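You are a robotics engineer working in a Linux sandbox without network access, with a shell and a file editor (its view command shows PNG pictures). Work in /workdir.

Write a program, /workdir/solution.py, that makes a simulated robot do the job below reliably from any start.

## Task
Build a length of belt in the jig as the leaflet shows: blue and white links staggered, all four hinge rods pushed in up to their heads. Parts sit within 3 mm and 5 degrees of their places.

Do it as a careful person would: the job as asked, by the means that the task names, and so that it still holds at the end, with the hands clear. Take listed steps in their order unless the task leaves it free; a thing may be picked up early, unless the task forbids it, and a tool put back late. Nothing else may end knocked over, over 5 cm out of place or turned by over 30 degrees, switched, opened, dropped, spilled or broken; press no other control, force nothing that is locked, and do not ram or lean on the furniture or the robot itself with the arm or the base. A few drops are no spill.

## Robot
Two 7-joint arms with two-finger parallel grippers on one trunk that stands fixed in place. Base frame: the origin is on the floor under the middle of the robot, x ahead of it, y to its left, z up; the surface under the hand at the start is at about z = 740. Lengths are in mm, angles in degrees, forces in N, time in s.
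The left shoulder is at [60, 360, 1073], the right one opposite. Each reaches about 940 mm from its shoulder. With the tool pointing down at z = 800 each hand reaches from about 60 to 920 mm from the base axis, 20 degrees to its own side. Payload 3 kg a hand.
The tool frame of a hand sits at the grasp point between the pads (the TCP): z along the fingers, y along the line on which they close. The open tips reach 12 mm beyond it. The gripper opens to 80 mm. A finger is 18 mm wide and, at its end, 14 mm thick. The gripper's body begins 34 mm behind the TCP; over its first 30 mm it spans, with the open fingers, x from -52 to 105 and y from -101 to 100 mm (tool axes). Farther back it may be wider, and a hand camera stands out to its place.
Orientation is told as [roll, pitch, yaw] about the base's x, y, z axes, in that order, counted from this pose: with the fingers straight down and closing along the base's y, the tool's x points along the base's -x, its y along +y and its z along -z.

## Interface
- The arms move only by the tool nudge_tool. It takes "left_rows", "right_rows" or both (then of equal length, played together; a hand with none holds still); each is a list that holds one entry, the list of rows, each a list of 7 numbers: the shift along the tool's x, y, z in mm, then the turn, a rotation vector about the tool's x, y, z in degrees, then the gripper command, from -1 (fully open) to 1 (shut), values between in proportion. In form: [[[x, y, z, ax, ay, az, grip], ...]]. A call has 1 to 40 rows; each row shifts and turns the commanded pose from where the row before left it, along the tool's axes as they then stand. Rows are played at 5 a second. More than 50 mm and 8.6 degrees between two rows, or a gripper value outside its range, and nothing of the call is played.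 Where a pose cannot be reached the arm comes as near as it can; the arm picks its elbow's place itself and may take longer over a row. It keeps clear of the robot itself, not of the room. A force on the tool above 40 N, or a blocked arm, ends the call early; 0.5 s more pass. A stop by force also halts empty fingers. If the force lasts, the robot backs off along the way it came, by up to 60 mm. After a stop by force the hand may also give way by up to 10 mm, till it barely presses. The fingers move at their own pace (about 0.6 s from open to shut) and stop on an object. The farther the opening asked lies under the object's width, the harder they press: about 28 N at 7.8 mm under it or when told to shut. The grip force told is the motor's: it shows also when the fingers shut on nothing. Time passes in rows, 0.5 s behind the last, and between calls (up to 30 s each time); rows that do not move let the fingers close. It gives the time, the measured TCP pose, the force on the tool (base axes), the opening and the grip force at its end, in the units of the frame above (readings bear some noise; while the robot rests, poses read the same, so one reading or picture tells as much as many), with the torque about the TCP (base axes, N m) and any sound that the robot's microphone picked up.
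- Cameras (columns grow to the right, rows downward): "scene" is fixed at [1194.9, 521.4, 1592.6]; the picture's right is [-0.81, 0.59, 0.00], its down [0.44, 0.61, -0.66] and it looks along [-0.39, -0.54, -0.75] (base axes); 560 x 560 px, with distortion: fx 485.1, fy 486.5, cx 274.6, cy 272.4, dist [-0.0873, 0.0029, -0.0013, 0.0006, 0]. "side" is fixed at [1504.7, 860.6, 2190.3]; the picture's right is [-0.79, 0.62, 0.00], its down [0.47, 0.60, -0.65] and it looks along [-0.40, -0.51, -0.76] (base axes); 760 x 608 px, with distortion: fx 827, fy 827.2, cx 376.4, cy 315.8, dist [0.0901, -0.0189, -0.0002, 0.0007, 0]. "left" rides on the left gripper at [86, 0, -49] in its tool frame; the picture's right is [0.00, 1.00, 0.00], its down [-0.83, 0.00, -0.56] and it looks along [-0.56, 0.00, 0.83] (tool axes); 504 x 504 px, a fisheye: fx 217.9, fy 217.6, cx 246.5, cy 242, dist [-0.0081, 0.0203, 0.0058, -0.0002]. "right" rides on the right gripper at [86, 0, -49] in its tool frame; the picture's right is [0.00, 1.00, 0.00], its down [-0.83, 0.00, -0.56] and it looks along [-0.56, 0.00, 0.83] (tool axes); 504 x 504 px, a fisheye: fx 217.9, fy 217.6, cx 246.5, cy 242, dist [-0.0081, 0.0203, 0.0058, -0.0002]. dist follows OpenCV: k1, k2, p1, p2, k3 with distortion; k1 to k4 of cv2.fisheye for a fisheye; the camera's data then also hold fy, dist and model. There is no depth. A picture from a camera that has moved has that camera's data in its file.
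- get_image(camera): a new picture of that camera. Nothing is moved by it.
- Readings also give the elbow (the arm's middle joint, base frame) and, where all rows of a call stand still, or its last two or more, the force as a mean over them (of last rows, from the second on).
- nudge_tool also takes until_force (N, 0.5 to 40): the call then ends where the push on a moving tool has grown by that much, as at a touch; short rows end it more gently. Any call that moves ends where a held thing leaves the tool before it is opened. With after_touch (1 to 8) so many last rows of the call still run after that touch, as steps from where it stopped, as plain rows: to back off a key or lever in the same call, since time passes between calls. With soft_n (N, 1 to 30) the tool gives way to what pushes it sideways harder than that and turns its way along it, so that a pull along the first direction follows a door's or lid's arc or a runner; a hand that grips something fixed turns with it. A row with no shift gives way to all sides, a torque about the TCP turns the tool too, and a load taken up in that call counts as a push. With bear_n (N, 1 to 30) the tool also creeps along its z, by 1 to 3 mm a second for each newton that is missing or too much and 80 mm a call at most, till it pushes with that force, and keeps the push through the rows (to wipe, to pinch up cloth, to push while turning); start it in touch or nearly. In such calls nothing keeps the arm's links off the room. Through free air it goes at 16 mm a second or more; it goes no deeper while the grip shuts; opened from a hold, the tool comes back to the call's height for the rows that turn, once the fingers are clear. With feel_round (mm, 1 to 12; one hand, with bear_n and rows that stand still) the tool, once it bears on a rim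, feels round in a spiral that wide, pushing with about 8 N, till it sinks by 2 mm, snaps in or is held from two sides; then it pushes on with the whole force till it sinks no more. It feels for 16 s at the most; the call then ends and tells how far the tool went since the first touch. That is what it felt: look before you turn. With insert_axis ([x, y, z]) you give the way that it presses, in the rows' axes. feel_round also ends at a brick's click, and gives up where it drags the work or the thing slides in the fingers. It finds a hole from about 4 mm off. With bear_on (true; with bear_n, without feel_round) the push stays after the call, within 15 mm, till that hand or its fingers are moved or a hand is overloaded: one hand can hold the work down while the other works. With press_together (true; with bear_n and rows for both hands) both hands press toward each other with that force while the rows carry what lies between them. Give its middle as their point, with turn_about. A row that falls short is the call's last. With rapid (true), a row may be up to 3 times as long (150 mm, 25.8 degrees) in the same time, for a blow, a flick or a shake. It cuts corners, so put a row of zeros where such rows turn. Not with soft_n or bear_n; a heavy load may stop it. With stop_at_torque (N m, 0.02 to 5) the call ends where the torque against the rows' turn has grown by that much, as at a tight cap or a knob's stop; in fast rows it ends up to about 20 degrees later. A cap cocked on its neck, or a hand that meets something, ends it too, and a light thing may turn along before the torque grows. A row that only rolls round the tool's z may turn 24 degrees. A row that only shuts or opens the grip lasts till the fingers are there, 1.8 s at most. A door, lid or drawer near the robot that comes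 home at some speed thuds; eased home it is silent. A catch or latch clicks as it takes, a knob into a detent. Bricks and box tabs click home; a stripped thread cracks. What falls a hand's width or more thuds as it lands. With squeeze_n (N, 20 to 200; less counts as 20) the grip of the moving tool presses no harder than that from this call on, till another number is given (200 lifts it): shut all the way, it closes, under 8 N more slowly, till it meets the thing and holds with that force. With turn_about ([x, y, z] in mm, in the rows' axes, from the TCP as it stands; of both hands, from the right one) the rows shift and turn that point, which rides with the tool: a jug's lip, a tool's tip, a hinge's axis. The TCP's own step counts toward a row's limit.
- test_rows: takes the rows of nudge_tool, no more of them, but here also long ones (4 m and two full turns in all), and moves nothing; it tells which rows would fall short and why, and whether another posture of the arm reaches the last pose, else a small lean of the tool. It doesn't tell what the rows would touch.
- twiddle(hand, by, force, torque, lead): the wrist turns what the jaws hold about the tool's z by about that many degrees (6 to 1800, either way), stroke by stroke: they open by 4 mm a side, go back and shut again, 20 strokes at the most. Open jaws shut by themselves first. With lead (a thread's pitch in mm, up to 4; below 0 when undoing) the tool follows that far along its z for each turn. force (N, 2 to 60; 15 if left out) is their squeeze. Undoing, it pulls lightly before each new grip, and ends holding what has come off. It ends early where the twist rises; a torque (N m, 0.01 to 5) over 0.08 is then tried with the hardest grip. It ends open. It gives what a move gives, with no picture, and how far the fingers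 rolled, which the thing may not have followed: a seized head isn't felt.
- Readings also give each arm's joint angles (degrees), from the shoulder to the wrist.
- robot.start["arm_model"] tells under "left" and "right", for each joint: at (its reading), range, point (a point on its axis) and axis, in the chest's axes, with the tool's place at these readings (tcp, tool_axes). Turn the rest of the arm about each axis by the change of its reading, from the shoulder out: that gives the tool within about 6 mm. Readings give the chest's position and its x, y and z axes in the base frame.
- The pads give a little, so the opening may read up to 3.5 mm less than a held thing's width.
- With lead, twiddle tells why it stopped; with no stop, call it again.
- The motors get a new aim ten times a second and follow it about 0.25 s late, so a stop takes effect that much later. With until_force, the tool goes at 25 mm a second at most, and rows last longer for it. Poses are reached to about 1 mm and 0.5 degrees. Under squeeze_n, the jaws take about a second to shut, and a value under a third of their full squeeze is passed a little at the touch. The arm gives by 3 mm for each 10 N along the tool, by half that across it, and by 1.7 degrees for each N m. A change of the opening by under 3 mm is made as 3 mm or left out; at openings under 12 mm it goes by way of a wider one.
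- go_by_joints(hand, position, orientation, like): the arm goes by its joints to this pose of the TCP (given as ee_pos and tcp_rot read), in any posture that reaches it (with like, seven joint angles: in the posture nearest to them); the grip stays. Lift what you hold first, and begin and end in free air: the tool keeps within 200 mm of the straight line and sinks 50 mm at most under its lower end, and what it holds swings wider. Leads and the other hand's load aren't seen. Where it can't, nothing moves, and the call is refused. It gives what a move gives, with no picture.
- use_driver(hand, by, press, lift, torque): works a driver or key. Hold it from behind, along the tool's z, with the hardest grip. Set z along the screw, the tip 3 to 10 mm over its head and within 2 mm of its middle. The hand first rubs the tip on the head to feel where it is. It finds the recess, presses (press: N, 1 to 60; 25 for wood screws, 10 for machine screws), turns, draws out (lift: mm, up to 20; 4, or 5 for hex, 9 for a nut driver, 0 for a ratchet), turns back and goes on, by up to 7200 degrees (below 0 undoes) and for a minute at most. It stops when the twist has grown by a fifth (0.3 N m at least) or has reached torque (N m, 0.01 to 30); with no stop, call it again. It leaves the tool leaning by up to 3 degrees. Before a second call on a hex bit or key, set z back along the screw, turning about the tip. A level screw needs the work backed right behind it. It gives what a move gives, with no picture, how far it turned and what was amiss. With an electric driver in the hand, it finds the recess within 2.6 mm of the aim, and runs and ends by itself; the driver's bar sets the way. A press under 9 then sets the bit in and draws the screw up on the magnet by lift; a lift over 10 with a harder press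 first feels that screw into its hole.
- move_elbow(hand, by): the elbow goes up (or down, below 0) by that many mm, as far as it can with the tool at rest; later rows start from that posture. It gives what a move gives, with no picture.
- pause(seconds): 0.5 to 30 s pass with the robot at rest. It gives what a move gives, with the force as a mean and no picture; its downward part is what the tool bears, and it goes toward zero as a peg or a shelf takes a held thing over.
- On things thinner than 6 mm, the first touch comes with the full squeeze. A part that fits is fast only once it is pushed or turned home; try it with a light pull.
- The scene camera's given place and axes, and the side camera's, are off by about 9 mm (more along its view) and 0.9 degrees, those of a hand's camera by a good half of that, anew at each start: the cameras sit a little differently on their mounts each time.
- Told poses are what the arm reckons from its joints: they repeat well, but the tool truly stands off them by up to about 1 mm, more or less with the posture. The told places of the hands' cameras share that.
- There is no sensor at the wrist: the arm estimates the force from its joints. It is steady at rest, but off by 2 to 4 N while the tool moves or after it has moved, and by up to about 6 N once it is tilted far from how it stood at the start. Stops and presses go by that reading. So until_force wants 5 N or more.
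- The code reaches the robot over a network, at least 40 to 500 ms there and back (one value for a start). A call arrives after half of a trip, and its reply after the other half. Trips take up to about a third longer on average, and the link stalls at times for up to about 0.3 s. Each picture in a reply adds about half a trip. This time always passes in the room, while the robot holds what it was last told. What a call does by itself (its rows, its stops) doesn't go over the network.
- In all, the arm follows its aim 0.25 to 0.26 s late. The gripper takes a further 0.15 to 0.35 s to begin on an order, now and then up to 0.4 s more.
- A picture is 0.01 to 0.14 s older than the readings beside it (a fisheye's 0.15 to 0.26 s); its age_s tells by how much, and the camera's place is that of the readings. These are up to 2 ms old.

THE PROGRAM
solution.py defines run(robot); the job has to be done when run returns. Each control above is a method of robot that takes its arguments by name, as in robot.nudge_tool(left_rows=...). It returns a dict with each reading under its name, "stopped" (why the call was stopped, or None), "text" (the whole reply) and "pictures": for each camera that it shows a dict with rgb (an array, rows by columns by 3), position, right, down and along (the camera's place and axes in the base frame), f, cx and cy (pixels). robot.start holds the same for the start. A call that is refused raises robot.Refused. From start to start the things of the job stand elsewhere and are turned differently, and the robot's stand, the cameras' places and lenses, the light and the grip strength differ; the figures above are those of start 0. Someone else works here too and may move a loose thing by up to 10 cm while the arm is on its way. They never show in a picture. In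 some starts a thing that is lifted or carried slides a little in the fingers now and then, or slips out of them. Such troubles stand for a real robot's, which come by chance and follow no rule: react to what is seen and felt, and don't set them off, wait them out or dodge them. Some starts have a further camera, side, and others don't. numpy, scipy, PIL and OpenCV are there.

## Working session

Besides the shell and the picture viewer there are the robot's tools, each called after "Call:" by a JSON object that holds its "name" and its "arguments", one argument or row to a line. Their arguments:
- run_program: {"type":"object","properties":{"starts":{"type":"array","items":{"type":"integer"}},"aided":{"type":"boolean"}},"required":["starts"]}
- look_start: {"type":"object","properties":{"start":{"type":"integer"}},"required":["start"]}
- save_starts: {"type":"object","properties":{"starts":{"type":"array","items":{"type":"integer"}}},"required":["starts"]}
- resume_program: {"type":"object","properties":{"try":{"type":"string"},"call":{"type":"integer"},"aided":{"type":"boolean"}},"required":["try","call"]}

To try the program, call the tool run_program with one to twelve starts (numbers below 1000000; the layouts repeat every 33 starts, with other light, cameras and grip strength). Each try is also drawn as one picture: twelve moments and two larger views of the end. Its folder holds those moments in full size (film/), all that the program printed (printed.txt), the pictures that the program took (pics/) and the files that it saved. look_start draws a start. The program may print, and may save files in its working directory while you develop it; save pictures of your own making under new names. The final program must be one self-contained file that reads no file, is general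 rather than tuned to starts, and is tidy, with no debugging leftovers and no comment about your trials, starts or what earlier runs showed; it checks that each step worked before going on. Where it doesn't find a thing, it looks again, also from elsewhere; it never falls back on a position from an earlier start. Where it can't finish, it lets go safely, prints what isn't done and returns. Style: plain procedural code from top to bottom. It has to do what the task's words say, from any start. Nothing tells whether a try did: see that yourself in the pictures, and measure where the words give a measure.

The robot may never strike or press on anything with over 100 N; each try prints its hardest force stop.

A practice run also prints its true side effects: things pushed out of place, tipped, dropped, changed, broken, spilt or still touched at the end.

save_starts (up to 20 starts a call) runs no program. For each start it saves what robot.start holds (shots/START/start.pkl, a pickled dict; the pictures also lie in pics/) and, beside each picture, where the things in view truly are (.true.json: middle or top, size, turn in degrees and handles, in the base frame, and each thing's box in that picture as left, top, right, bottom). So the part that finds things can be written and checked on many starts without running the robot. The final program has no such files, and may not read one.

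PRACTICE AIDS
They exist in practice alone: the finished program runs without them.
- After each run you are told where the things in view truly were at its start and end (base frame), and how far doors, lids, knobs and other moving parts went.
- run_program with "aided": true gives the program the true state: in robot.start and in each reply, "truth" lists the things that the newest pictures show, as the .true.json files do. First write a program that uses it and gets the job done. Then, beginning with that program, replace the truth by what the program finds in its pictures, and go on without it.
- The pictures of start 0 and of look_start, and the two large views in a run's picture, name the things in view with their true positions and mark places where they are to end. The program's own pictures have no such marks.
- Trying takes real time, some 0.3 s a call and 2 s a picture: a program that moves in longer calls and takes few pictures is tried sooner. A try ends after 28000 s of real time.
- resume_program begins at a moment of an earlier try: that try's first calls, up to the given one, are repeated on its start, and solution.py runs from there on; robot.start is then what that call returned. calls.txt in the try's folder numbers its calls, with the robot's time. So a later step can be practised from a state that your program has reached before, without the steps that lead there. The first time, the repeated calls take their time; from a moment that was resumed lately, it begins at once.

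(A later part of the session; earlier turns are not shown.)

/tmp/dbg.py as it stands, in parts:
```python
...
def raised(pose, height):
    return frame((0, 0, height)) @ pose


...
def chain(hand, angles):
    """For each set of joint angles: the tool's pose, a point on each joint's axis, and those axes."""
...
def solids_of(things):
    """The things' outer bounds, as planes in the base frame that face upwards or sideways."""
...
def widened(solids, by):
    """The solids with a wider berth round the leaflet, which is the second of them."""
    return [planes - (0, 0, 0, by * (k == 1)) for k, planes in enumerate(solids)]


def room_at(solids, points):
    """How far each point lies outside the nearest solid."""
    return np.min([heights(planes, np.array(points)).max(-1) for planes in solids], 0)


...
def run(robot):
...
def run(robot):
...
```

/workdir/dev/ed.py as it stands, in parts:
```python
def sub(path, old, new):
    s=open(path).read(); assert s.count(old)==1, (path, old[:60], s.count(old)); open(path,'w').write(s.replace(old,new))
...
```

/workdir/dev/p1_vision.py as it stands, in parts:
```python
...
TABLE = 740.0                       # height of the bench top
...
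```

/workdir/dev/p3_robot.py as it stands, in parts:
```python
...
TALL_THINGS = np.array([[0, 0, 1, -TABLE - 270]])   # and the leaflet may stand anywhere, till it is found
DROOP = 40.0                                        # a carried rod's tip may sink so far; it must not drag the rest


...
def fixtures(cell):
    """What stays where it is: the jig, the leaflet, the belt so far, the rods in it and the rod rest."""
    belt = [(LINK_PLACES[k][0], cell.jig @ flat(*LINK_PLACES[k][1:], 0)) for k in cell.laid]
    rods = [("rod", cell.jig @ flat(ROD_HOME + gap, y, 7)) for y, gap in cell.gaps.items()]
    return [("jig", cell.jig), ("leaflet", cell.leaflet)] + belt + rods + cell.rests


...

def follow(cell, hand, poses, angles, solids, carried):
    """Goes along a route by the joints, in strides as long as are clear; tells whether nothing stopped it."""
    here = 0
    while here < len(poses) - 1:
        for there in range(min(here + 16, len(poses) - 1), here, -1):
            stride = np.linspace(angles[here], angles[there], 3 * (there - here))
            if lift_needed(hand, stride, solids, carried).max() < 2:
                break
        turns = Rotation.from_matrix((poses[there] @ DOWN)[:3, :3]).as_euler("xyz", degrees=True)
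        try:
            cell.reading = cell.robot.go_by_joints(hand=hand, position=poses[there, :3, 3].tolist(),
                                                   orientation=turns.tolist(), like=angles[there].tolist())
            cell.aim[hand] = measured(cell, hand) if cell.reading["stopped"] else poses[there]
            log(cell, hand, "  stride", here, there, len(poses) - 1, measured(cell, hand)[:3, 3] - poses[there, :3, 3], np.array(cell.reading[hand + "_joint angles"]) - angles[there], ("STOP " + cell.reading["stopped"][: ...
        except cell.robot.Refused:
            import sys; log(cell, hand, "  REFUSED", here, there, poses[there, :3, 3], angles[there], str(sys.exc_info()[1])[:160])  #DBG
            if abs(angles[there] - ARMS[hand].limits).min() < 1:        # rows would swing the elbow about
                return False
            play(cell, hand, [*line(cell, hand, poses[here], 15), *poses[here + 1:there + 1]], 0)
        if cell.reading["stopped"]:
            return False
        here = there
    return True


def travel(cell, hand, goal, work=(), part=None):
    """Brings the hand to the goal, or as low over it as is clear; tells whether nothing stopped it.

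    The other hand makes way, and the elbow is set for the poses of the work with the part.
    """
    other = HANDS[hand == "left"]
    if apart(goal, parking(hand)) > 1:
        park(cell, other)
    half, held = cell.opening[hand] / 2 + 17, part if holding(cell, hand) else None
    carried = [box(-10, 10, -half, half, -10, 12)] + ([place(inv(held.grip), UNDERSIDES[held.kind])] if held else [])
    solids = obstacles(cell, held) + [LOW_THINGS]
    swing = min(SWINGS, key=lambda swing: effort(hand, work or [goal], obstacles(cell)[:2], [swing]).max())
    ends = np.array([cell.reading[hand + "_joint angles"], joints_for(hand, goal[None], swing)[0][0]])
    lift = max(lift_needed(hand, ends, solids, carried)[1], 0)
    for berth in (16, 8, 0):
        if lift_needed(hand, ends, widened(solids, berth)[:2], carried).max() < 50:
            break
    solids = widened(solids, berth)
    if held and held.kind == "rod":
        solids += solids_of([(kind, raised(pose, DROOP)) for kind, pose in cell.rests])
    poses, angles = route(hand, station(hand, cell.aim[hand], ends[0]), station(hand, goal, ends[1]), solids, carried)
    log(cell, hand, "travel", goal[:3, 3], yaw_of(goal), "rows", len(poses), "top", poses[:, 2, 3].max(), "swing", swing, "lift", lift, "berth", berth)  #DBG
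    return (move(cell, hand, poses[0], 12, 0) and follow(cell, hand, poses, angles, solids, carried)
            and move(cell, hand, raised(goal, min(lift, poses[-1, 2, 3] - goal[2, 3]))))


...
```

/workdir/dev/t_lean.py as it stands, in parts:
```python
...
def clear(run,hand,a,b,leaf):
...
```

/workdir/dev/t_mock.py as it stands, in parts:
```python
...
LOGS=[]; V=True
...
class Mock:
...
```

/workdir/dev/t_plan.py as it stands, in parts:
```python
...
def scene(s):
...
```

```bash
cd /workdir/dev; cat p2_arm.py
```

```text
# ---------------------------------------------------------------- reach and clearance

SIDE = {"left": 1, "right": -1}
ARMS = {}                           # each arm's joints, as the robot tells them at the start
MISSED = []                         # poses of the tool at which a grip has failed
SWINGS = (0, 25, -25, 50)           # readings of the third joint to choose from; it turns the elbow outwards
DOWN = np.diag([-1.0, 1, -1, 1])
HALF_TURN = flat(0, 0, 0, 180)
MARGIN = 5.0                        # kept between the hand and what it passes; the arm keeps twice as much
HAND_POINTS = np.vstack([[(x, y, z) for x, z in ((-17, -36), (17, -36), (-31, -88), (31, -88))
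                          for y in np.linspace(-102, 102, 11)],
                         [(x, y, z) for x, z in ((73, -63), (91, -46), (109, -65)) for y in (-14, 14)],
                         box(-20, 20, -100, 100, -140, -60), box(-52, -28, -20, 20, -83, -43)])
# Balls that fill the arm: a joint, how far from it along its axis and along the next joint's, and the radius.
ARM_BALLS = np.array([(2, -200, 0, 60), (2, -140, 0, 60), (2, -80, 0, 60), (3, -55, 0, 68), (3, 0, 0, 58),
                      (3, 55, 0, 68), (4, -350, 0, 56), (4, -290, 0, 56), (4, -230, 0, 56), (4, -180, 45, 50),
                      (4, -130, 80, 36), (4, -70, 88, 36), (4, 0, 72, 55), (4, 0, 0, 55)])
BOUNDS = {"blue": box(-50, 50, -26, 26, 0, 28), "white": box(-25, 25, -26, 26, 0, 28),
          "white on end": box(-18, 10, -26, 26, 0, 50), "white leaning": box(-28, 10, -26, 26, 0, 51),
          "white on back": box(-27, 19, -25, 25, 0, 37), "white on rib": box(-26, 26, -25, 25, 0, 28),
          "blue on back": box(-50, 50, -23, 23, 0, 37), "blue on rib": box(-50, 50, -26, 26, 0, 28),
          "jig": box(-87, 87, -96, 96, -JIG_HEIGHT, 9),
          "rod": box(-ROD_TIP, 8, -6, 6, -6, 6), "rest": box(-150, -8, -20, 20, -ROD_REST, 1),
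          "leaflet": np.array([(x, y, z) for x in (-213, 213) for y, z in ((-3, 0), (135, 269), (197, 0))], float)}
UNDERSIDES = {kind: np.array([(x, y, BOUNDS[kind][0, 2]) for x in np.linspace(*BOUNDS[kind][[0, -1], 0], 7)
                              for y in BOUNDS[kind][[0, -1], 1]]) for kind in (*CELLS, "rod")}
BOX_NORMALS = np.array([(1, 0, 0), (-1, 0, 0), (0, 1, 0), (0, -1, 0), (0, 0, 1)], float)
LEAFLET_NORMALS = np.vstack([BOX_NORMALS[:2], unit(np.array(
    [(x, y, z) for x in (-1, 0, 1)
     for y, z in ((-0.89, 0.45), (-0.5, 0.87), (0, 1), (0.6, 0.8), (0.97, 0.22), (-1, 0), (1, 0))]))])


def tool_at(x, y, z, yaw, pitch=0.0, roll=0.0):
    """A pose of the tool; a pitch above zero raises the camera, and the roll is about the level x axis."""
    return flat(x, y, z, yaw) @ frame(turn=(roll, 0, 0)) @ frame(turn=(0, pitch, 0)) @ DOWN


def raised(pose, height):
    return frame((0, 0, height)) @ pose


def shoulder_of(hand):
    return np.array([60.0, 360.0 * SIDE[hand], 1073.0])


def remoteness(points):
    """How far the points lie from the nearer shoulder."""
    return np.min([norm(points - shoulder_of(hand), axis=-1) for hand in HANDS], 0)


def read_arm(reading, hand):
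    told, chest = reading["arm_model"][hand], frame(reading["chest position"])
    tool = frame(told["tcp"])
    for pose, axes in ((chest, reading["chest axes"]), (tool, told["tool_axes"])):
        pose[:3, :3] = Rotation.from_matrix(np.transpose(axes)).as_matrix()
    return SimpleNamespace(at=np.array(told["at"]), limits=np.transpose(told["range"]), tool=chest @ tool,
                           points=place(chest, told["point"]), axes=unit(np.array(told["axis"]) @ chest[:3, :3].T))


def chain(hand, angles):
    """For each set of joint angles: the tool's pose, a point on each joint's axis, and those axes."""
    arm = ARMS[hand]
    turns = Rotation.from_rotvec(((angles - arm.at)[..., None] * arm.axes).reshape(-1, 3), degrees=True)
    moves = np.tile(np.eye(4), (len(angles), 7, 1, 1))
    moves[..., :3, :3] = turns.as_matrix().reshape(-1, 7, 3, 3)
    moves[..., :3, 3] = arm.points - np.einsum("nkij,kj->nki", moves[..., :3, :3], arm.points)
    for k in range(1, 7):
        moves[:, k] = moves[:, k - 1] @ moves[:, k]
    points, axes = (np.einsum("nkij,kj->nki", moves[..., :3, :3], vectors) for vectors in (arm.points, arm.axes))
    return moves[:, 6] @ arm.tool, points + moves[..., :3, 3], axes


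def heading_of(hand, points):
    """In which direction the points lie from the shoulder."""
    ahead = points - shoulder_of(hand)
    return np.degrees(np.arctan2(ahead[..., 1], ahead[..., 0]))


def joints_for(hand, tools, swing):
    """The joint angles that take the tool to each pose, and by how much they miss it."""
    heading = heading_of(hand, tools[:, :3, 3] - 150 * tools[:, :3, 2])
    angles, misses = np.tile((0.0, 45, 0, 90, 0, 50, 0), (len(tools), 1)), np.zeros(len(tools))
    angles[:, 0], angles[:, 2] = -SIDE[hand] * heading - 0.6 * swing, swing
    angles[:, 6] = SIDE[hand] * (np.degrees(np.arctan2(-tools[:, 0, 1], tools[:, 1, 1])) - heading)
    free, going = [0, 1, 3, 4, 5, 6], np.arange(len(tools))
    for repeat in range(12):
        now, points, axes = chain(hand, angles[going])
        turns = Rotation.from_matrix(tools[going, :3, :3] @ now[:, :3, :3].transpose(0, 2, 1)).as_rotvec()
        errors = np.hstack([tools[going, :3, 3] - now[:, :3, 3], 300 * turns])
        slopes = np.dstack([np.cross(axes, now[:, None, :3, 3] - points), 300 * axes])[:, free]
        steps = np.linalg.solve(slopes @ slopes.transpose(0, 2, 1) + 60 * np.eye(6), slopes @ errors[..., None])[..., 0]
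        angles[going[:, None], free] += np.degrees(steps) / np.maximum(abs(steps).max(1, keepdims=True) / 0.5, 1)
        angles[:, 6] = wrap(angles[:, 6] + 45) - 45
        angles, misses[going] = np.clip(angles, *ARMS[hand].limits), norm(errors, axis=1)
        going = going[misses[going] > 0.5]
        if not len(going):
            break
    return angles, misses


def strain(hand, angles, misses):
    """How awkward each posture is: 0 is easy, infinite is out of reach."""
    slack = np.minimum(angles - ARMS[hand].limits[0], ARMS[hand].limits[1] - angles).min(1)
    cost = (np.maximum(62 - angles[:, 3], 0) ** 2 / 15 + np.maximum(24 - slack, 0) + 0.4 * abs(angles[:, 2])
            + np.maximum(22 - angles[:, 5], 0) ** 2 / 9 + np.maximum(abs(angles[:, 4]) - 70, 0))
    return np.where((misses > 1) | (slack < 4) | (angles[:, 3] < 30), np.inf, cost)


def solids_of(things):
    """The things' outer bounds, as planes in the base frame that face upwards or sideways."""
    solids = []
    for kind, pose in things:
        corners = place(pose, BOUNDS[kind])
        normals = (LEAFLET_NORMALS if kind == "leaflet" else BOX_NORMALS) @ flat(0, 0, 0, yaw_of(pose))[:3, :3].T
        solids.append(np.c_[normals, -(normals @ corners.T).max(1)])
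    return solids


def widened(solids, by):
    """The solids with a wider berth round the leaflet, which is the second of them."""
    return [planes - (0, 0, 0, by * (k == 1)) for k, planes in enumerate(solids)]


def room_at(solids, points):
    """How far each point lies outside the nearest solid."""
    return np.min([heights(planes, np.array(points)).max(-1) for planes in solids], 0)


def lift_needed(hand, angles, solids, carried=(), spare=MARGIN):
    """How far each posture must rise for the arm, the hand and the carried points to clear the bench and the solids."""
    tools, joints, axes = chain(hand, angles)
    own = np.vstack([box(0, 0, 0, 0, -250, -150)[:2], HAND_POINTS, *carried])
    joint, along, across, radius = ARM_BALLS.T
    axes[:, ::2] *= -SIDE[hand]     # the left arm's rolling joints count the other way round
    points = np.hstack([joints[:, joint] + along[:, None] * axes[:, joint] + across[:, None] * axes[:, joint + 1],
                        own @ tools[:, :3, :3].transpose(0, 2, 1) + tools[:, None, :3, 3]])
    room = MARGIN + np.concatenate([radius + spare, (50, 50), np.zeros(len(own) - 2)])
    lifts = TABLE + room - points[..., 2]
    for planes in solids:
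        over = ((room[:, None] - heights(planes, points)) / np.maximum(planes[:, 2], 1e-6)).min(-1)
        lifts = np.maximum(lifts, np.minimum(over, 400))
    return lifts.max(1)


def effort(hand, tools, solids, swings=SWINGS):
    """The strain of working at each pose and of standing above it; infinite where there is no room."""
    tools = np.array(tools)
    best = np.full(len(tools), np.inf)
    near = norm(tools[:, :3, 3] - 207 * tools[:, :3, 2] - shoulder_of(hand), axis=1) < 808
    for swing in swings:
        todo = np.flatnonzero(near & (best > 0.4 * abs(swing)))
        if len(todo):
            angles, misses = joints_for(hand, tools[todo], swing)
            above = joints_for(hand, raised(tools[todo], 45), swing)
            cost = np.maximum(strain(hand, angles, misses), strain(hand, *above))
            better = cost < best[todo]
            todo, angles, cost = todo[better], angles[better], cost[better]
        if len(todo):
            lifts = lift_needed(hand, angles, solids)
            cost += np.clip(lift_needed(hand, angles, widened(solids[:2], 10), spare=25), 0, 30)
            best[todo] = np.minimum(best[todo], cost + np.where(lifts > 2.5, np.inf, 2 * np.maximum(lifts + 3, 0)))
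    for tool in MISSED:
        best += 40 * np.exp(-((((tools - tool) * (4, 4, 4, 0.1)) ** 2).sum((1, 2))))
    return best


def effort_along(hand, poses, grips, solids):
    """For each grip, the effort of taking a thing through the poses with one swing of the elbow."""
    tools = np.concatenate([pose @ grips for pose in poses])
    return np.min([effort(hand, tools, solids, [swing]).reshape(len(poses), -1).max(0) for swing in SWINGS], 0)


def station(hand, tool, angles):
    """A tool's pose as its place, its yaw wound the way the wrist is, its lean, and the elbow's swing."""
    wound = heading_of(hand, tool[:3, 3]) + SIDE[hand] * angles[6]
    yaw = wound + wrap(yaw_of(tool) - wound)
    return np.array([*tool[:3, 3], yaw, *turn_of(flat(0, 0, 0, -yaw) @ tool @ DOWN), angles[2]])


def poses_between(stations):
    """Poses in small steps from station to station, and the swing at each."""
    line = [stations[:1]]
    for a, b in zip(stations, stations[1:]):
        count = max(norm(b[:3] - a[:3]) / 24, (abs(b[3] - a[3]) + norm(b[4:] - a[4:])) / 8, 1)
        line.append(np.linspace(a, b, 1 + int(np.ceil(count)))[1:])
    line = np.vstack(line)
    yaws, leans = (Rotation.from_rotvec(turns, degrees=True) for turns in (line[:, 3:4] * (0, 0, 1), line[:, 4:7]))
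    poses = np.tile(np.eye(4), (len(line), 1, 1))
    poses[:, :3, :3], poses[:, :3, 3] = (yaws * leans).as_matrix(), line[:, :3]
    return poses @ DOWN, line[:, 7]


def route(hand, a, b, solids, carried):
    """The poses and joint angles of a way that rises just enough over what is low and goes round what is tall."""
    spots = [(x, SIDE[hand] * y, min(a[2], b[2])) for x in range(400, 801, 80) for y in range(-100, 501, 100)]
    ways = [[a, b]] + [[a, np.r_[spot, a[3:]], np.r_[spot, b[3:]], b] for spot in [a[:3], b[:3]] + spots]
    ways += [[a, np.r_[spot, (a[3:] + b[3:]) / 2], b] for spot in spots]
    best = (np.inf, None, None)
    for stations in sorted(ways, key=lambda way: norm(np.diff(way, axis=0)[:, :3], axis=1).sum()):
        poses, swings = poses_between(np.array(stations))
        if 4 * len(poses) >= best[0]:
            continue
        steps = np.maximum(abs(np.arange(len(poses)) - np.arange(len(poses))[:, None]) - 1, 0)
        for repeat in range(5):
            angles, misses = joints_for(hand, poses, swings)
            lifts = lift_needed(hand, angles, solids, carried)
            if lifts.max() < 1 or repeat == 4:
                break
            poses[:, 2, 3] += np.maximum((lifts - 14 * steps).max(1), 0)
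        extra = max(poses[:, 2, 3].max() - max(a[2], b[2], TABLE + 110), 0)
        faults = (misses > 3).sum() + 5 * (lifts > 3).sum() + 5 * (abs(np.diff(angles, axis=0)).max(1) > 30).sum()
        best = min(best, (4 * len(poses) + 2 * extra + 100 * faults, poses, angles), key=lambda entry: entry[0])
        if not extra and not faults:
            break
    return best[1:]


# ---------------------------------------------------------------- ways to hold things
# A grip is the tool's pose in the frame of the thing that it holds.

ROLLS = (0, 6, -6, 12, -12, 18, -18, 24, -24, 30, -30)      # the hand may roll about a rod to clear the leaflet
LET_GO = 60         # how far a rod still sticks out when it is let go; held farther in, it would lever the links up
THREADING = range(LET_GO, 181, 20)                          # how far it sticks out on the way there
# For an overturned link: x and z of the point to grip, how far to tip it, and the opening of the fingers.
# A blue link is too long for the fingers to span, so it is tipped end over end.
RIGHTING = {"white on end": (-20, 34, 45, 22), "white leaning": (-27, 30, 58, 22),
            "white on back": (-6, 20, 72, 60), "white on rib": (0, 22, 40, 60),
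            "blue on back": (-37, 17, 110, 58), "blue on rib": (-37, 20, 110, 62)}


def rib_grip(pitch, offset=0.0, skew=0.0, roll=0.0):
    """The fingertips astride a link's rib, just above its body."""
    angle = np.radians(pitch)
    return tool_at(offset, 0, 16.3 + 12 * np.cos(angle) + 9 * abs(np.sin(angle)) + 0.3 * abs(roll), skew, pitch, roll)


def head_grip(lean, roll, height):
    """The fingers on a rod's head, leaning towards its tip; the camera looks along the rod from behind."""
    return frame(turn=(roll, 0, 0)) @ tool_at(1, 0, height, 180, -lean)


def head_push(lean, roll, yaw):
    """The edge of the shut fingertips against the back of a rod's head."""
    side = 1 if yaw == 0 else -1
    return frame(turn=(roll, 0, 0)) @ tool_at(8, 0, -2.5, yaw, side * lean) @ frame((-9 * side, 0, -12))


def cheapest(plans):
    return min(plans, key=lambda plan: plan.cost, default=SimpleNamespace(cost=np.inf))


def plan_transfers(links, goal, solids):
    """For each link, the easiest way to take it to the goal in one grip."""
    starts, ends = np.array([[link, link @ HALF_TURN] for link in links]), np.array([goal, goal @ HALF_TURN])
    plans = [[] for _ in links]
    for hand, pitch in itertools.product(HANDS, (0, -9, 9, -17, 17, -24, 24)):
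        grip = rib_grip(pitch)
        laying = effort(hand, ends @ grip, solids) + abs(pitch)
        if laying.min() < np.inf:
            taking = effort(hand, starts.reshape(-1, 4, 4) @ grip, solids).reshape(-1, 2)
            for k, costs in enumerate(taking):
                plans[k].append(SimpleNamespace(
                    cost=costs.min() + laying.min() + norm(links[k][:3, 3] - shoulder_of(hand)) / 50, hand=hand,
                    start=starts[k, costs.argmin()], grip=grip, hold=grip, end=ends[laying.argmin()], opening=24))
    return [cheapest(options) for options in plans]


def outline_of(kind):
    return np.array([(x, y, 5) for x in 12.5 * np.arange(-CELLS[kind], CELLS[kind] + 1, 2) for y in (-25, 0, 25)])


def fingers_of(opening):
    """Points on the outside of the two fingers, in the tool's frame."""
    return np.array([(x, side * (opening / 2 + y), z) for x in (-9, 9) for side in (-1, 1)
                     for y, z in ((0, 12), (14, 12), (14, -8), (21, -15), (28, -23))])


def awkward_grips(kind, link, solids):
    """Grips for a link that lies far off or hemmed in, the easiest first.

    The fingers may come askew to the rib: they turn the link as they shut.
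    """
    far = 12.5 * CELLS[kind] - 13
    skews = (0, 20, -20, 38, -38, 55, -55) + ((70, -70) if kind == "white" else ())
    pitches = (0, -15, -25, -32, 15, 22, 27, 30, 33, 37, 42, 46)
    choices = list(itertools.product(pitches, (0, far, -far), skews, (0, 10, -10)))
    choices += itertools.product((0, 8, -8, 15, -15), (0, far, -far), skews[:3], (5, -5, 15, -15, 20, -20))
    openings = [min(15 + 18 * abs(np.tan(np.radians(skew))) + abs(skew) / 6, 59) for _, _, skew, _ in choices]
    grips, plans = np.array([rib_grip(*choice) for choice in choices]), []
    fingers = np.array([place(grip, fingers_of(opening)) for grip, opening in zip(grips, openings)])
    for hand, start in itertools.product(HANDS, (link, link @ HALF_TURN)):
        room = room_at(solids, place(start, fingers)).min(1)
        costs = effort(hand, start @ grips, solids) + abs(np.array(choices)) @ (1, 0.4, 0.6, 5)
        costs += np.where(room < 0, np.inf, 8 * np.maximum(4 - room, 0))
        for k in np.argsort(costs)[:30]:
            pitch, offset, skew, _ = choices[k]
            turned = place(start @ flat(offset, 0, 0, skew) @ flat(-offset, 0, 0), outline_of(kind))
            squeeze = max(1 - room_at(solids, turned).min(), 0) if skew else 0
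            opening = openings[k] + np.clip(room[k] - 3, 0, 7)
            plans.append(SimpleNamespace(cost=costs[k] + 10 * squeeze, hand=hand, start=start, grip=grips[k],
                                         hold=rib_grip(pitch, offset), opening=opening))
    return sorted((plan for plan in plans if plan.cost < np.inf), key=lambda plan: plan.cost)


def righting_grips(kind, link, solids):
    """Grips for an overturned link, the easiest first; it is set down tipped over to its next resting pose."""
    x, z, tip, opening = RIGHTING[kind]
    tipped, plans = frame((-12.5 * CELLS[kind], 0, 0), (0, tip, 0)), []
    tipped = raised(tipped, 1 - place(tipped, SHAPES[kind]["points"])[:, 2].min())
    starts, leans = ([link, link @ HALF_TURN], (-30, -42, -54)) if tip > 90 else ([link], (0, -15, -30))
    leeway = 10 if link[2, 3] > TABLE + 3 else 2        # the jig's bounds take in the room between its rails
    for start, lean, yaw, up, roll in itertools.product(starts, leans, (0, 180), (0, 6, 12), (0, 12, -12)):
        grip, hold = (frame((x, 0, z + up), (0, lean, 0)) @ tool_at(0, 0, 0, yaw, 0, angle) for angle in (roll, 0))
        drop = max(MARGIN + 4 - place(tipped @ hold, HAND_POINTS)[:, 2].min(), 0)
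        fingers = place(start @ grip, fingers_of(opening))
        crowding = max(-room_at(solids, fingers).min(), 0)
        for hand in HANDS if crowding < leeway and fingers[:, 2].min() > link[2, 3] + 2 else []:
            cost = effort(hand, [start @ grip], solids)[0] + drop ** 2 / 4 + up + 2 * abs(roll) + 4 * crowding
            plans.append(SimpleNamespace(cost=cost, hand=hand, start=start, grip=grip, opening=opening,
                                         hold=raised(tipped @ hold, drop)))
    return sorted((plan for plan in plans if plan.cost < 90), key=lambda plan: plan.cost)


def loose_grips(kind, link, solids):
    return (righting_grips if kind in OVERTURNED else awkward_grips)(kind, link, solids)


def free_spots(kind, link, goal, jig, solids):
    """Poses on the bench where a link may be set down, each with the cost of going on from there to the goal."""
    spots = place(jig, [(x, y, -JIG_HEIGHT) for x in range(-420, 421, 28) for y in range(-196, 197, 28)])
    spots = spots[remoteness(spots) < 850]
    ends = np.array([flat(*spot, yaw) for spot in spots for yaw in range(0, 180, 45)])
    room = room_at(solids, outline_of(kind) @ ends[:, :3, :3].transpose(0, 2, 1) + ends[:, None, :3, 3]).min(1)
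    costs = norm(ends[:, :3, 3] - link[:3, 3], axis=1) / 12 + np.maximum(30 - room, 0)
    free = np.flatnonzero(room > 14)
    free = free[np.argsort(costs[free])[:750:3]]
    costs = costs[free] + [min(plan.cost, 200) for plan in plan_transfers(ends[free], goal, solids)]
    return np.concatenate([ends[free], ends[free] @ HALF_TURN]), np.tile(costs, 2)


def best_spot(hand, tool, hold, spots, solids):
    """Of the free spots, the best for a hand that stands at this pose with this hold, and its cost."""
    ends, costs = spots
    turns = np.array([joints_for(hand, tools, 0)[0][:, 6] for tools in (ends @ hold, np.array([tool] * len(ends)))])
    costs = costs + effort(hand, ends @ hold, solids) + abs(turns[0] - turns[1]) / 8
    return ends[costs.argmin()], costs.min()


def plan_fetch(kind, link, goal, jig, solids):
    """A way to set a link down on a free spot from which it can be taken to the goal."""
    plans = loose_grips(kind, link, solids)[:12]
    spots = plans and free_spots(kind, link, goal, jig, solids)
    for plan in plans:
        plan.end, onward = best_spot(plan.hand, plan.start @ plan.grip, plan.hold, spots, solids)
        plan.cost += onward
    return cheapest(plans)


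# What may serve as a comb to sweep a link along: its outline, how it stands over the bench, and the grips on it.
COMBS = {"fingers": (np.vstack([box(-14, 14, -14, 14, 0, 0), box(-20, 20, -20, 20, 30, 30)]), flat(0, 0, 7),
                     [tool_at(0, 0, 13, yaw, pitch) for yaw in (0, 90, 180, 270) for pitch in (0, 15)]),
         "blue": (UNDERSIDES["blue"], flat(0, 0, 3), [rib_grip(pitch, 37) for pitch in (50, 42, 34, 26)]),
         "rod": (UNDERSIDES["rod"], frame((0, 0, ROD_REST), (0, -5, 0)),
                 [tool_at(1, 0, 4, 0, pitch) for pitch in (50, 42, 34, 26)])}


def sweeping_ways(kind, link, comb, solids):
    """Strokes in which the side of a comb pushes a link square-on, along an arc that bends towards the hand.

    Each is given by the comb's poses, where the link ends, and a cost.
    """
    outline, stance, _ = COMBS[comb]
    length, width = -outline[0, :2]
    ways = []
    for side, yaw, step in itertools.product((-1, 1), range(0, 360, 8), (28, 16)):
        arc = [flat(*link[:2, 3], TABLE, yaw) @ matrix_power(flat(0, -step * side, 0, 6 * side), k) for k in range(6)]
        aside = side * (abs(place(inv(arc[0]) @ link, BOUNDS[kind])[:, 1]).max() + width + 4)
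        middles = np.array(arc)[:, :3, 3] + (0, 0, 5)
        passing, far = room_at(solids, middles), np.maximum(remoteness(middles), 780)
        for beyond in {min(length, 30), min(length, 20), 10} if far[-1] <= far[0] and passing.min() > 18 else []:
            stroke = arc @ flat(length - beyond, aside, 0) @ stance
            room = room_at(solids, [place(pose, outline) for pose in stroke]).min()
            cost = 2 * far[-1] + 3 * max(70 - passing[-1], 0) + 10 * max(10 - room, 0) + 4 * (min(length, 30) - beyond)
            ways += [(stroke, arc[-1], cost)] if room > 0 else []
    return ways


def plan_sweep(link, parts, solids):
    """A way to sweep a link to a nearer or freer spot: with the shut fingers, or with a blue link or a rod in them."""
    plans = []
    for comb, (_, _, grips) in COMBS.items():
        ways = sweeping_ways(link.kind, link.pose, comb, solids)
        starts = [(part, start) for part in parts if part.kind == comb and part is not link
                  for start in (part.pose, part.pose @ HALF_TURN)[:1 + (comb == "blue")]]
        for hand, grip in itertools.product(HANDS, grips) if ways else []:
            takings = [(effort(hand, [start @ grip], solids)[0], part, start) for part, start in starts]
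            taking, part, start = min(takings, key=lambda entry: entry[0], default=(0, None, None))
            if taking < np.inf and (part or comb == "fingers"):
                strokes, ends, costs = map(np.array, zip(*ways))
                costs += taking + effort_along(hand, strokes.swapaxes(0, 1), grip, solids)
                plans.append(SimpleNamespace(cost=costs.min(), hand=hand, part=part, start=start, grip=grip, hold=grip,
                                             stroke=strokes[costs.argmin()], end=ends[costs.argmin()], opening=21))
    return cheapest(plans)


def on_rest(rod):
    return abs(rod[2, 3] - TABLE - ROD_REST) < 3


def along(hinge, gaps):
    """The poses of a rod that sticks out of the hinge by these gaps."""
    return [hinge @ flat(gap, 0, 0) for gap in gaps]


def plan_rod(rods, hinge, solids):
    """The easiest way to take one of the rods by its head and to bring it in along the hinge line."""
    plans, rolls = [], np.array(ROLLS)
    for hand, lean in itertools.product(HANDS, (14, 8, 20, 2, -6)):
        grips = np.array([head_grip(lean, roll, 4) for roll in rolls])
        threading = effort_along(hand, along(hinge, THREADING), grips, solids) + abs(rolls) + abs(lean - 14)
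        threading += 15 * (not 8 <= lean <= 14)     # the gripper or the head would hide the rod's tip
        for rod in rods if threading.min() < np.inf else []:
            height, tilting = (4, 1) if on_rest(rod.pose) else (8.5, 5)
            grips = np.array([head_grip(lean, roll, height) for roll in rolls[:5]])
            taking = effort(hand, rod.pose @ grips, solids) + tilting * abs(rolls[:5])
            plans.append(SimpleNamespace(
                cost=taking.min() + threading.min() + 5 * rod.misses + norm(rod.pose[:3, 3] - shoulder_of(hand)) / 50,
                hand=hand, part=rod, start=rod.pose, grip=grips[taking.argmin()], hold=grips[taking.argmin()],
                end=hinge @ frame(turn=(rolls[threading.argmin()] - rolls[taking.argmin()], 0, 0)), opening=21))
    return cheapest(plans)


def plan_stroke(hinge, first, last, contact, choices, solids, used):
    """The easiest way to move a rod along its hinge, with the hand that was used last if that will do."""
    grips, plans = np.array([contact(*choice) for choice in choices]), []
    for hand in HANDS:
        costs = effort_along(hand, along(hinge, np.linspace(first, last, 7)), grips, solids)
        costs += abs(np.array(choices)) @ (0.5, 1, -0.1) + 30 * (hand != used)
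        plans.append(SimpleNamespace(cost=costs.min(), hand=hand, grip=grips[costs.argmin()]))
    return cheapest(plans)
```

```bash
cd /workdir/dev; cat t_mock.py; cat build.py; mkdir -p bak14_pre; cp p1_vision.py p2_arm.py p3_robot.py p4_task.py bak14_pre/; ls ../runs | tail -20
```

```text
from t_plan import *
for p in ('p3_robot','p4_task'): exec(open(p+'.py').read())
np.set_printoptions(precision=0,suppress=True,linewidth=220)
LOGS=[]; V=True
def log(cell,hand,*a): LOGS.append(a)
def mark(*a): pass
def keep(*a): pass
def rows_ik(h,Ts,q):
    q=np.array(q,float); Q=[]; M=[]
    for T in Ts:
        for it in range(12):
            now,P,A=chain(h,q[None]); e=np.r_[T[:3,3]-now[0,:3,3],300*Rotation.from_matrix(T[:3,:3]@now[0,:3,:3].T).as_rotvec()]
            if norm(e)<.2: break
            J=np.hstack([np.cross(A[0],now[0,:3,3]-P[0]),300*A[0]]).T
            q=np.clip(q+np.degrees(J.T@np.linalg.solve(J@J.T+30*np.eye(6),e)),*ARMS[h].limits)
        Q.append(q.copy()); M.append(norm(e))
    return np.array(Q),np.array(M)
class Mock:
    class Refused(Exception): pass
    def __init__(s,n):
        s.start=pickle.load(open(f'/workdir/shots/{n}/start.pkl','rb')); s.r={k:v for k,v in s.start.items() if k!='pictures'}; s.r.update(stopped=None,text='')
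        s.T={h:toolpose(s.r,h) for h in HANDS}; s.held=0; s.n=0; s.worst=(-99,); s.bad=[]; s.cell=None; s.t=0
    def set(s,h,T,q):
        s.T[h]=T; s.r=dict(s.r); s.r[h+'_ee_pos']=list(T[:3,3]); s.r[h+'_tcp_rot']=list(Rotation.from_matrix((T@DOWN)[:3,:3]).as_euler('xyz',degrees=True)); s.r[h+'_joint angles']=list(q); return s.r
    def check(s,h,Q,what):
        tools,joints,axes=chain(h,Q); j,al,ac,rad=ARM_BALLS.T; axes[:,::2]*=-SIDE[h]
        P=np.hstack([joints[:,j]+al[:,None]*axes[:,j]+ac[:,None]*axes[:,j+1],HAND_POINTS@tools[:,:3,:3].transpose(0,2,1)+tools[:,None,:3,3]])
        D=np.r_[rad,np.zeros(len(HAND_POINTS))]-room_at(s.hard,P); l=D.max()+2; what=what+str(D.max(0).argmax())
        if l>0 and V: print('   !!',what,round(l),h,'from',s.T[h][:3,3],Q[0],'->',chain(h,Q)[0][-1][:3,3],Q[-1],'\n      ',[x for x in LOGS if x[0].startswith('PLAN')][-1:],[x for x in LOGS if x[0]=='travel'][-1])
        if l>s.worst[0]: s.worst=(round(l,1),what,s.T[h][:3,3].round())
    def nudge_tool(s,**k):
        h='left' if 'left_rows' in k else 'right'; T=s.T[h]; Ts=[]
        for r in k[h+'_rows'][0]:
            assert norm(r[:3])<=50 and norm(r[3:6])<=8.6; T=T@frame(r[:3],r[3:6]); Ts.append(T)
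        q,m=rows_ik(h,Ts,s.r[h+'_joint angles']); s.check(h,q,'rows'); s.t+=.7+.2*len(Ts)
        if m.max()>2 and V: print('   miss',m,q[0],q[-1],[x for x in LOGS if x[0].startswith('PLAN')][-1:],LOGS[-1])
        if m.max()>2: s.bad.append(('rows miss',round(m.max()),T[:3,3].round()))
        s.set(h,T,q[-1]); s.r[h+'_opening']=max((1-r[6])*40,s.held); return s.r
    def go_by_joints(s,hand,position,orientation,like):
        T=frame(position); T[:3,:3]=Rotation.from_euler('xyz',orientation,degrees=True).as_matrix(); T=T@DOWN; s.n+=1
        e=apart(chain(hand,np.array([like]))[0][0],T); q0=np.array(s.r[hand+'_joint angles']); s.t+=1.3+abs(q0-like).max()/45
        if e>2: s.bad.append(('go miss',round(e),np.round(position)))
        s.check(hand,np.linspace(q0,like,30),'go'); return s.set(hand,T,like)
def look(cell,hand): return {'tool':measured(cell,hand),'hand':hand}
def close_fit(cell,view,part):
    cell.robot.held=11 if part.kind=='rod' else 5.3; return part.pose,1
def see_in_hand(*a): return True
def jig_in(cell,*a): return cell.jig
def inside_belt(*a): return True
def tip_hidden(*a): return False
def seated(*a): return True
def measure_rod(cell,hand,y): cell.gaps[y]=-1; return True
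lg=let_go
def let_go(cell,hand,o=None): cell.robot.held=0; lg(cell,hand,o)
pr=push_rod
def push_rod(cell,*a): cell.robot.held=0; return pr(cell,*a)
def get_bearings(cell):
    for h in HANDS:
        for o in OVERVIEWS[:2]: overview(cell,h,*o)
    cell.jig,cell.leaflet=jig,leaf
    [look_at(cell, hand, cell.jig[:3, 3], 150, twist) for hand in HANDS[::-1] for twist in (60, -40, -140)]
    cell.loose=[SimpleNamespace(kind=k,pose=p,score=1,misses=0) for k,p in links+rods]; cell.rests=[('rest',p) for k,p in rods]
    if s%8==0:
        for h in HANDS:
            for o in OVERVIEWS[2:]: overview(cell,h,*o)
    return True
for s in map(int,sys.argv[1:]):
    t0=time.time(); jig,leaf,links,rods=scene(s); R=Mock(s); R.hard=solids_of([('leaflet',leaf),('jig',jig)]); LOGS.clear(); run(R)
    tr=[l for l in LOGS if l[0]=='travel']
    print(s,'travels',len(tr),'strides',R.n,'sim',round(R.t),'worst',R.worst,'maxrows',max(l[4] for l in tr),'bad',R.bad[:4],'costs',[round(l[5] if l[0]=='PLAN' else l[3]) for l in LOGS if l[0] in ('PLAN','PLAN ROD')],f'{time.time()-t0:.0f}s',flush=True)
import sys
final=len(sys.argv)>1 and sys.argv[1]=='final'
s=''.join(open(f'/workdir/dev/{p}.py').read() for p in ['p1_vision','p2_arm','p3_robot','p4_task'])
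if final: s=''.join(l for l in s.splitlines(True) if not l.rstrip().endswith('#DBG'))
else: s+=open('/workdir/dev/p9_debug.py').read()
if len(sys.argv)>1 and not final: s+=open(f'/workdir/dev/{sys.argv[1]}.py').read()
compile(s,'solution.py','exec'); open('/workdir/solution.py','w').write(s); print(len(s.splitlines()),'lines')
048_start570
048_start571
048_start572
048_start573
048_start574
048_start575
048_start576
048_start577
048_start578
048_start579
048_start580
048_start581
049_start571
050_start571
051_start571
052_start571
053_start10
054_start11
054_start141
055_start141
```

```bash
cd /workdir/dev; sed -n 1,60p p1_vision.py; cat ed.py; grep -n "STOP" ../runs/055_start141/log.txt | head
```

```text
"""Builds a length of modular belt in its jig: eight links, row by row, then four hinge rods.

Everything is located by fitting edge models of the parts to the pictures of the hand cameras.
Poses are 4 x 4 matrices in the base frame (mm, degrees).  The jig's frame has its origin in the
middle of its floor, x towards the side where the rods go in and y from the first row to the last.
"""
import itertools
from types import SimpleNamespace

import cv2
import numpy as np
from numpy.linalg import inv, matrix_power, norm
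from scipy.optimize import least_squares
from scipy.spatial import ConvexHull
from scipy.spatial.transform import Rotation

HANDS = ("left", "right")
TABLE = 740.0                       # height of the bench top
JIG_HEIGHT = 30.0                   # the jig's floor above the bench
PITCH = 38.0                        # from one row of the belt to the next
ROD_TIP = 156.0                     # from the middle of a rod's head to its tip
ROD_HOME = 82.6                     # x of the middle of a head that lies against the belt
ROD_REST = 19.0                     # a rod's axis above the bench, on the rest
SHAFT_ORANGE = 23.0                 # red over green, above which a rod's pale shaft is taken as seen
BLOOM = 0.5                         # by how many pixels an over-exposed face spreads beyond its edge

# The leaflet's steps: colour, x and y of each link, then y of each hinge.
LINK_PLACES = [("blue", -25, -57), ("white", 50, -57), ("white", -50, -19), ("blue", 25, -19),
               ("blue", -25, 19), ("white", 50, 19), ("white", -50, 57), ("blue", 25, 57)]
HINGES = [-38, 0, 38, 76]


# ---------------------------------------------------------------- poses

def frame(shift=(0, 0, 0), turn=(0, 0, 0)):
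    """The pose given by a shift and a rotation vector."""
    pose = np.eye(4)
    pose[:3, :3] = Rotation.from_rotvec(np.array(turn, float), degrees=True).as_matrix()
    pose[:3, 3] = shift
    return pose


def flat(x, y, z, yaw=0.0):
    return frame((x, y, z), (0, 0, yaw))


def place(pose, points):
    return np.asarray(points, float) @ pose[:3, :3].T + pose[:3, 3]


def turn_of(pose):
    return Rotation.from_matrix(pose[:3, :3]).as_rotvec(degrees=True)


def yaw_of(pose):
    """The heading of a pose's x axis, taken from its y axis."""
    return np.degrees(np.arctan2(-pose[0, 1], pose[1, 1]))


def tilt_of(pose):
def sub(path, old, new):
    s=open(path).read(); assert s.count(old)==1, (path, old[:60], s.count(old)); open(path,'w').write(s.replace(old,new))
def between(path, a, b, new):
    s=open(path).read(); i=s.index(a); j=s.index(b,i); open(path,'w').write(s[:i]+new+s[j:])
60:824s c68 #8 r   stride 4 13 13 [84.4 -53.7 8.2] [-7.9 3.9 0.8 -7.3 -3.8 -0.4 10.4] STOP stopped (right hand): the force on the tool passed its limit at 61 N (
```

```bash
cd /workdir/dev; python3 - <<'E'
from ed import *
sub('p3_robot.py','''DROOP = 40.0                                        # a carried rod's tip may sink so far; it must not drag the rest
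''','''DROOP = 40.0                                        # how far a carried rod's tip may sink
SLIDE = 10.0                                        # and how far a carried link may slide down in the fingers
''')
sub('p3_robot.py','''def follow(cell, hand, poses''','''def snags(cell, held):
    """What the held part must not catch on, raised by as much as the part may sink on its way."""
    if held.kind == "rod":
        return solids_of([(kind, raised(pose, DROOP)) for kind, pose in cell.rests])
    return solids_of([(kind, raised(pose, SLIDE)) for kind, pose in fixtures(cell) if kind != "leaflet"])


def follow(cell, hand, poses''')
sub('p3_robot.py','''    solids = widened(solids, berth)
    if held and held.kind == "rod":
        solids += solids_of([(kind, raised(pose, DROOP)) for kind, pose in cell.rests])
''','''    solids = widened(solids, berth) + (snags(cell, held) if held else [])
''')
E
cat > t_snag.py <<'E'
import sys
layouts=list(map(int,sys.argv[1:])); sys.argv=sys.argv[:1]
exec(open('t_mock.py').read())
STAT=[]
fo=follow
def follow(cell,hand,poses,angles,solids,carried):
    if len(carried)>1:
        rod=norm(carried[1].max(0)-carried[1].min(0))>140
        belt=solids_of([t for t in fixtures(cell) if t[0] in ('blue','white','jig')]+[t for t in fixtures(cell) if t[0]=='rod'])
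        Q=np.vstack([np.linspace(a,b,4) for a,b in zip(angles,angles[1:])]); T=chain(hand,Q)[0]
        P=carried[1]@T[:,:3,:3].transpose(0,2,1)+T[:,None,:3,3]
        sink=0
        for d in range(0,50,1):
            w=(np.repeat(np.linspace(1,0,7),2) if rod else np.ones(14))[:,None]*(0,0,d)
            if room_at(belt,P-w).min()<0: break
            sink=d
        STAT.append((rod,sink,round(P[...,2].min(1).mean()-TABLE)))
    return fo(cell,hand,poses,angles,solids,carried)
for s in layouts:
    t0=time.time(); jig,leaf,links,rods=scene(s); R=Mock(s); R.hard=solids_of([('leaflet',leaf),('jig',jig)]); LOGS.clear(); STAT.clear(); run(R)
    print(s,'strides',R.n,'sim',round(R.t),'worst',R.worst[:2],'bad',R.bad[:3],'link sink',[x[1] for x in STAT if not x[0]],'h',round(np.mean([x[2] for x in STAT if not x[0]])),'rod sink',[x[1] for x in STAT if x[0]],f'{time.time()-t0:.0f}s',flush=True)
E
(timeout 560 python3 t_snag.py 1 2 3 4 5 6 7 9 10 11 12 13 14 15 17 18 > /tmp/sn1.txt 2>&1 &) ; timeout 560 python3 t_snag.py 19 20 21 22 23 25 26 27 28 29 30 31 0 8 16 24 32 > /tmp/sn2.txt 2>&1; cat /tmp/sn1.txt /tmp/sn2.txt
```

```text
1 strides 73 sim 562 worst (np.float64(-10.1), 'rows60') bad [] link sink [49, 15, 12, 13, 14, 13, 14, 16, 16] h 55 rod sink [49, 49, 49, 49] 32s
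2 strides 87 sim 606 worst (np.float64(-1.9), 'rows14') bad [] link sink [11, 13, 14, 14, 14, 15, 49, 16, 14] h 55 rod sink [49, 49, 49, 49] 32s
3 strides 90 sim 612 worst (np.float64(-2.6), 'rows24') bad [] link sink [14, 14, 19, 13, 13, 14, 13, 13, 16] h 62 rod sink [49, 49, 49, 49] 31s
4 strides 88 sim 593 worst (np.float64(-23.3), 'rows14') bad [] link sink [11, 15, 16, 14, 14, 13, 16, 13] h 58 rod sink [49, 49, 49, 49] 25s
5 strides 82 sim 574 worst (np.float64(-11.2), 'rows24') bad [] link sink [15, 14, 11, 12, 16, 14, 15, 14] h 61 rod sink [49, 49, 49, 49] 24s
6 strides 83 sim 577 worst (np.float64(-15.3), 'rows25') bad [] link sink [18, 12, 16, 13, 14, 16, 15, 15] h 60 rod sink [49, 49, 49, 49] 21s
7 strides 107 sim 661 worst (np.float64(-6.6), 'go12') bad [] link sink [14, 14, 15, 15, 18, 19, 12, 49, 12, 16] h 61 rod sink [49, 49, 49, 49] 43s
9 strides 80 sim 588 worst (np.float64(-15.4), 'rows35') bad [] link sink [49, 13, 12, 16, 16, 15, 13, 18, 13] h 54 rod sink [49, 49, 49, 49] 23s
10 strides 85 sim 576 worst (np.float64(-5.2), 'rows25') bad [] link sink [12, 13, 17, 16, 17, 17, 13, 13] h 59 rod sink [49, 49, 49, 49] 18s
11 strides 77 sim 558 worst (np.float64(-23.3), 'rows25') bad [] link sink [11, 18, 12, 14, 16, 15, 13, 14] h 58 rod sink [49, 49, 49, 49] 23s
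12 strides 85 sim 582 worst (np.float64(-19.8), 'rows60') bad [] link sink [14, 19, 15, 11, 17, 16, 14, 10] h 60 rod sink [49, 49, 49, 49] 25s
13 strides 82 sim 574 worst (np.float64(-23.3), 'rows14') bad [] link sink [16, 13, 12, 12, 14, 14, 14, 14] h 57 rod sink [49, 49, 49, 49] 19s
14 strides 85 sim 579 worst (np.float64(-23.3), 'rows23') bad [] link sink [12, 13, 14, 14, 16, 12, 17, 13] h 60 rod sink [49, 49, 49, 49] 20s
15 strides 87 sim 580 worst (np.float64(-3.5), 'rows25') bad [] link sink [15, 16, 17, 12, 15, 14, 17, 9] h 63 rod sink [49, 49, 49, 49] 22s
17 strides 84 sim 611 worst (np.float64(-7.7), 'rows63') bad [] link sink [49, 49, 12, 14, 14, 14, 14, 15, 19, 12] h 55 rod sink [49, 49, 49, 49] 28s
18 strides 84 sim 592 worst (np.float64(-6.1), 'rows25') bad [] link sink [12, 18, 15, 12, 14, 15, 14, 14, 13] h 59 rod sink [49, 49, 49, 49] 29s
19 strides 88 sim 624 worst (np.float64(-10.7), 'rows25') bad [] link sink [49, 8, 13, 14, 14, 14, 14, 16, 49, 16] h 55 rod sink [49, 49, 49, 49] 27s
20 strides 81 sim 583 worst (np.float64(-15.6), 'rows14') bad [] link sink [16, 14, 16, 14, 17, 14, 11, 13, 13] h 59 rod sink [49, 49, 49, 49] 31s
21 strides 79 sim 569 worst (np.float64(-23.3), 'rows14') bad [] link sink [17, 13, 15, 14, 16, 18, 16, 14] h 56 rod sink [49, 49, 49, 49] 21s
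22 strides 75 sim 570 worst (np.float64(-23.3), 'rows24') bad [] link sink [49, 17, 16, 14, 13, 17, 12, 18, 13] h 59 rod sink [49, 49, 49, 49] 29s
23 strides 87 sim 605 worst (np.float64(-15.9), 'rows25') bad [] link sink [49, 12, 17, 14, 14, 10, 14, 13, 14] h 58 rod sink [49, 49, 49, 49] 29s
25 strides 83 sim 607 worst (np.float64(-14.4), 'rows27') bad [] link sink [49, 49, 15, 17, 15, 18, 12, 17, 14, 15] h 56 rod sink [49, 49, 49, 49] 34s
26 strides 84 sim 599 worst (np.float64(-23.3), 'rows17') bad [] link sink [49, 17, 13, 15, 16, 13, 16, 14, 17] h 58 rod sink [49, 49, 49, 49] 22s
27 strides 73 sim 568 worst (np.float64(-1.4), 'rows73') bad [] link sink [14, 17, 17, 14, 16, 16, 13, 14, 13] h 58 rod sink [49, 49, 49, 49] 20s
28 strides 76 sim 571 worst (np.float64(-22.5), 'go24') bad [] link sink [13, 13, 14, 17, 16, 12, 16, 14] h 58 rod sink [49, 49, 49, 49] 18s
29 strides 81 sim 580 worst (np.float64(-22.9), 'rows73') bad [] link sink [12, 12, 17, 13, 15, 14, 15, 16] h 58 rod sink [49, 49, 49, 49] 22s
30 strides 86 sim 602 worst (np.float64(-3.7), 'rows25') bad [] link sink [49, 16, 15, 14, 22, 16, 14, 14, 13] h 57 rod sink [49, 49, 49, 49] 19s
31 strides 83 sim 589 worst (np.float64(-10.2), 'rows61') bad [] link sink [18, 14, 14, 16, 15, 14, 14, 13, 16] h 58 rod sink [49, 49, 49, 49] 25s
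0 strides 107 sim 695 worst (np.float64(-10.8), 'rows34') bad [] link sink [49, 49, 14, 15, 18, 16, 14, 10, 13, 15] h 60 rod sink [49, 49, 49, 49] 34s
8 strides 96 sim 630 worst (np.float64(-10.5), 'rows25') bad [] link sink [14, 13, 13, 14, 15, 12, 18, 12] h 58 rod sink [49, 49, 49, 49] 19s
16 strides 100 sim 645 worst (np.float64(-3.7), 'rows73') bad [] link sink [49, 16, 11, 15, 16, 12, 12, 13, 16] h 54 rod sink [49, 49, 49, 49] 22s
24 strides 91 sim 638 worst (np.float64(-17.4), 'rows35') bad [] link sink [49, 10, 12, 14, 16, 14, 12, 15, 14] h 57 rod sink [49, 49, 49, 49] 27s
32 strides 100 sim 650 worst (np.float64(-23.3), 'rows15') bad [] link sink [14, 8, 12, 16, 17, 12, 17, 12] h 59 rod sink [49, 49, 49, 49] 23s
```

```bash
cd /workdir/dev; python3 build.py final; cd ..; awk 'length>120' solution.py | wc -l; grep -c "DBG" solution.py; grep -n "open(\|pickle\|log(\|mark(" solution.py | head; python3 -c "import solution; print('ok')"; python3 -m pyflakes solution.py 2>/dev/null | head; mkdir -p dev/bak14; cp dev/p[1-4]_*.py dev/bak14/; cp solution.py dev/bak14/solution_final6.py; diff dev/bak13/solution_final5.py solution.py
```

```text
1800 lines
0
0
ok
174a175
>               "white leaning": frame((4.2, 0, 27.1), (0, -103, 0)),
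445c446,447
<     coloured = tinted(*from_above(view, height + 13, others), needed_as(kind))
---
>     waist = height + SHAPES[kind]["points"][:, 2].max() / 2
>     coloured = tinted(*from_above(view, waist, others), needed_as(kind))
566,568c568,571
<           "white on end": box(-18, 10, -26, 26, 0, 50), "white on back": box(-27, 19, -25, 25, 0, 37),
<           "white on rib": box(-26, 26, -25, 25, 0, 28), "blue on back": box(-50, 50, -23, 23, 0, 37),
<           "blue on rib": box(-50, 50, -26, 26, 0, 28), "jig": box(-87, 87, -96, 96, -JIG_HEIGHT, 9),
---
>           "white on end": box(-18, 10, -26, 26, 0, 50), "white leaning": box(-28, 10, -26, 26, 0, 51),
>           "white on back": box(-27, 19, -25, 25, 0, 37), "white on rib": box(-26, 26, -25, 25, 0, 28),
>           "blue on back": box(-50, 50, -23, 23, 0, 37), "blue on rib": box(-50, 50, -26, 26, 0, 28),
>           "jig": box(-87, 87, -96, 96, -JIG_HEIGHT, 9),
772c775,776
< RIGHTING = {"white on end": (-20, 34, 45, 22), "white on back": (-6, 20, 72, 60), "white on rib": (0, 22, 40, 60),
---
> RIGHTING = {"white on end": (-20, 34, 45, 22), "white leaning": (-27, 30, 58, 22),
>             "white on back": (-6, 20, 72, 60), "white on rib": (0, 22, 40, 60),
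991a996,997
> DROOP = 40.0                                        # how far a carried rod's tip may sink
> SLIDE = 10.0                                        # and how far a carried link may slide down in the fingers
1077a1084,1090
> def snags(cell, held):
>     """What the held part must not catch on, raised by as much as the part may sink on its way."""
>     if held.kind == "rod":
>         return solids_of([(kind, raised(pose, DROOP)) for kind, pose in cell.rests])
>     return solids_of([(kind, raised(pose, SLIDE)) for kind, pose in fixtures(cell) if kind != "leaflet"])
> 
> 
1118c1131
<     solids = widened(solids, berth)
---
>     solids = widened(solids, berth) + (snags(cell, held) if held else [])
1295,1296c1308,1310
< GRIP_WIDTHS = {"blue": (3.5, 9), "white": (3.5, 9), "white on end": (3.5, 9), "white on back": (45, 52),
<                "white on rib": (45, 52), "blue on back": (25, 53), "blue on rib": (25, 53), "rod": (9, 13.5)}
---
> GRIP_WIDTHS = {"blue": (3.5, 9), "white": (3.5, 9), "white on end": (3.5, 9), "white leaning": (3.5, 9),
>                "white on back": (45, 52), "white on rib": (45, 52), "blue on back": (25, 53), "blue on rib": (25, 53),
>                "rod": (9, 13.5)}
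1310c1324
<     freedoms = ROLLING if wanted == "rod" else LEVEL
---
>     freedoms, least = (ROLLING, 2) if wanted == "rod" else (LEVEL, 1)       # one picture doesn't tell a rod's height
1312c1326
<         if not any(part.score > 0.72 for part in finds):
---
>         if len(views) < least or not any(part.score > 0.72 for part in finds):
```

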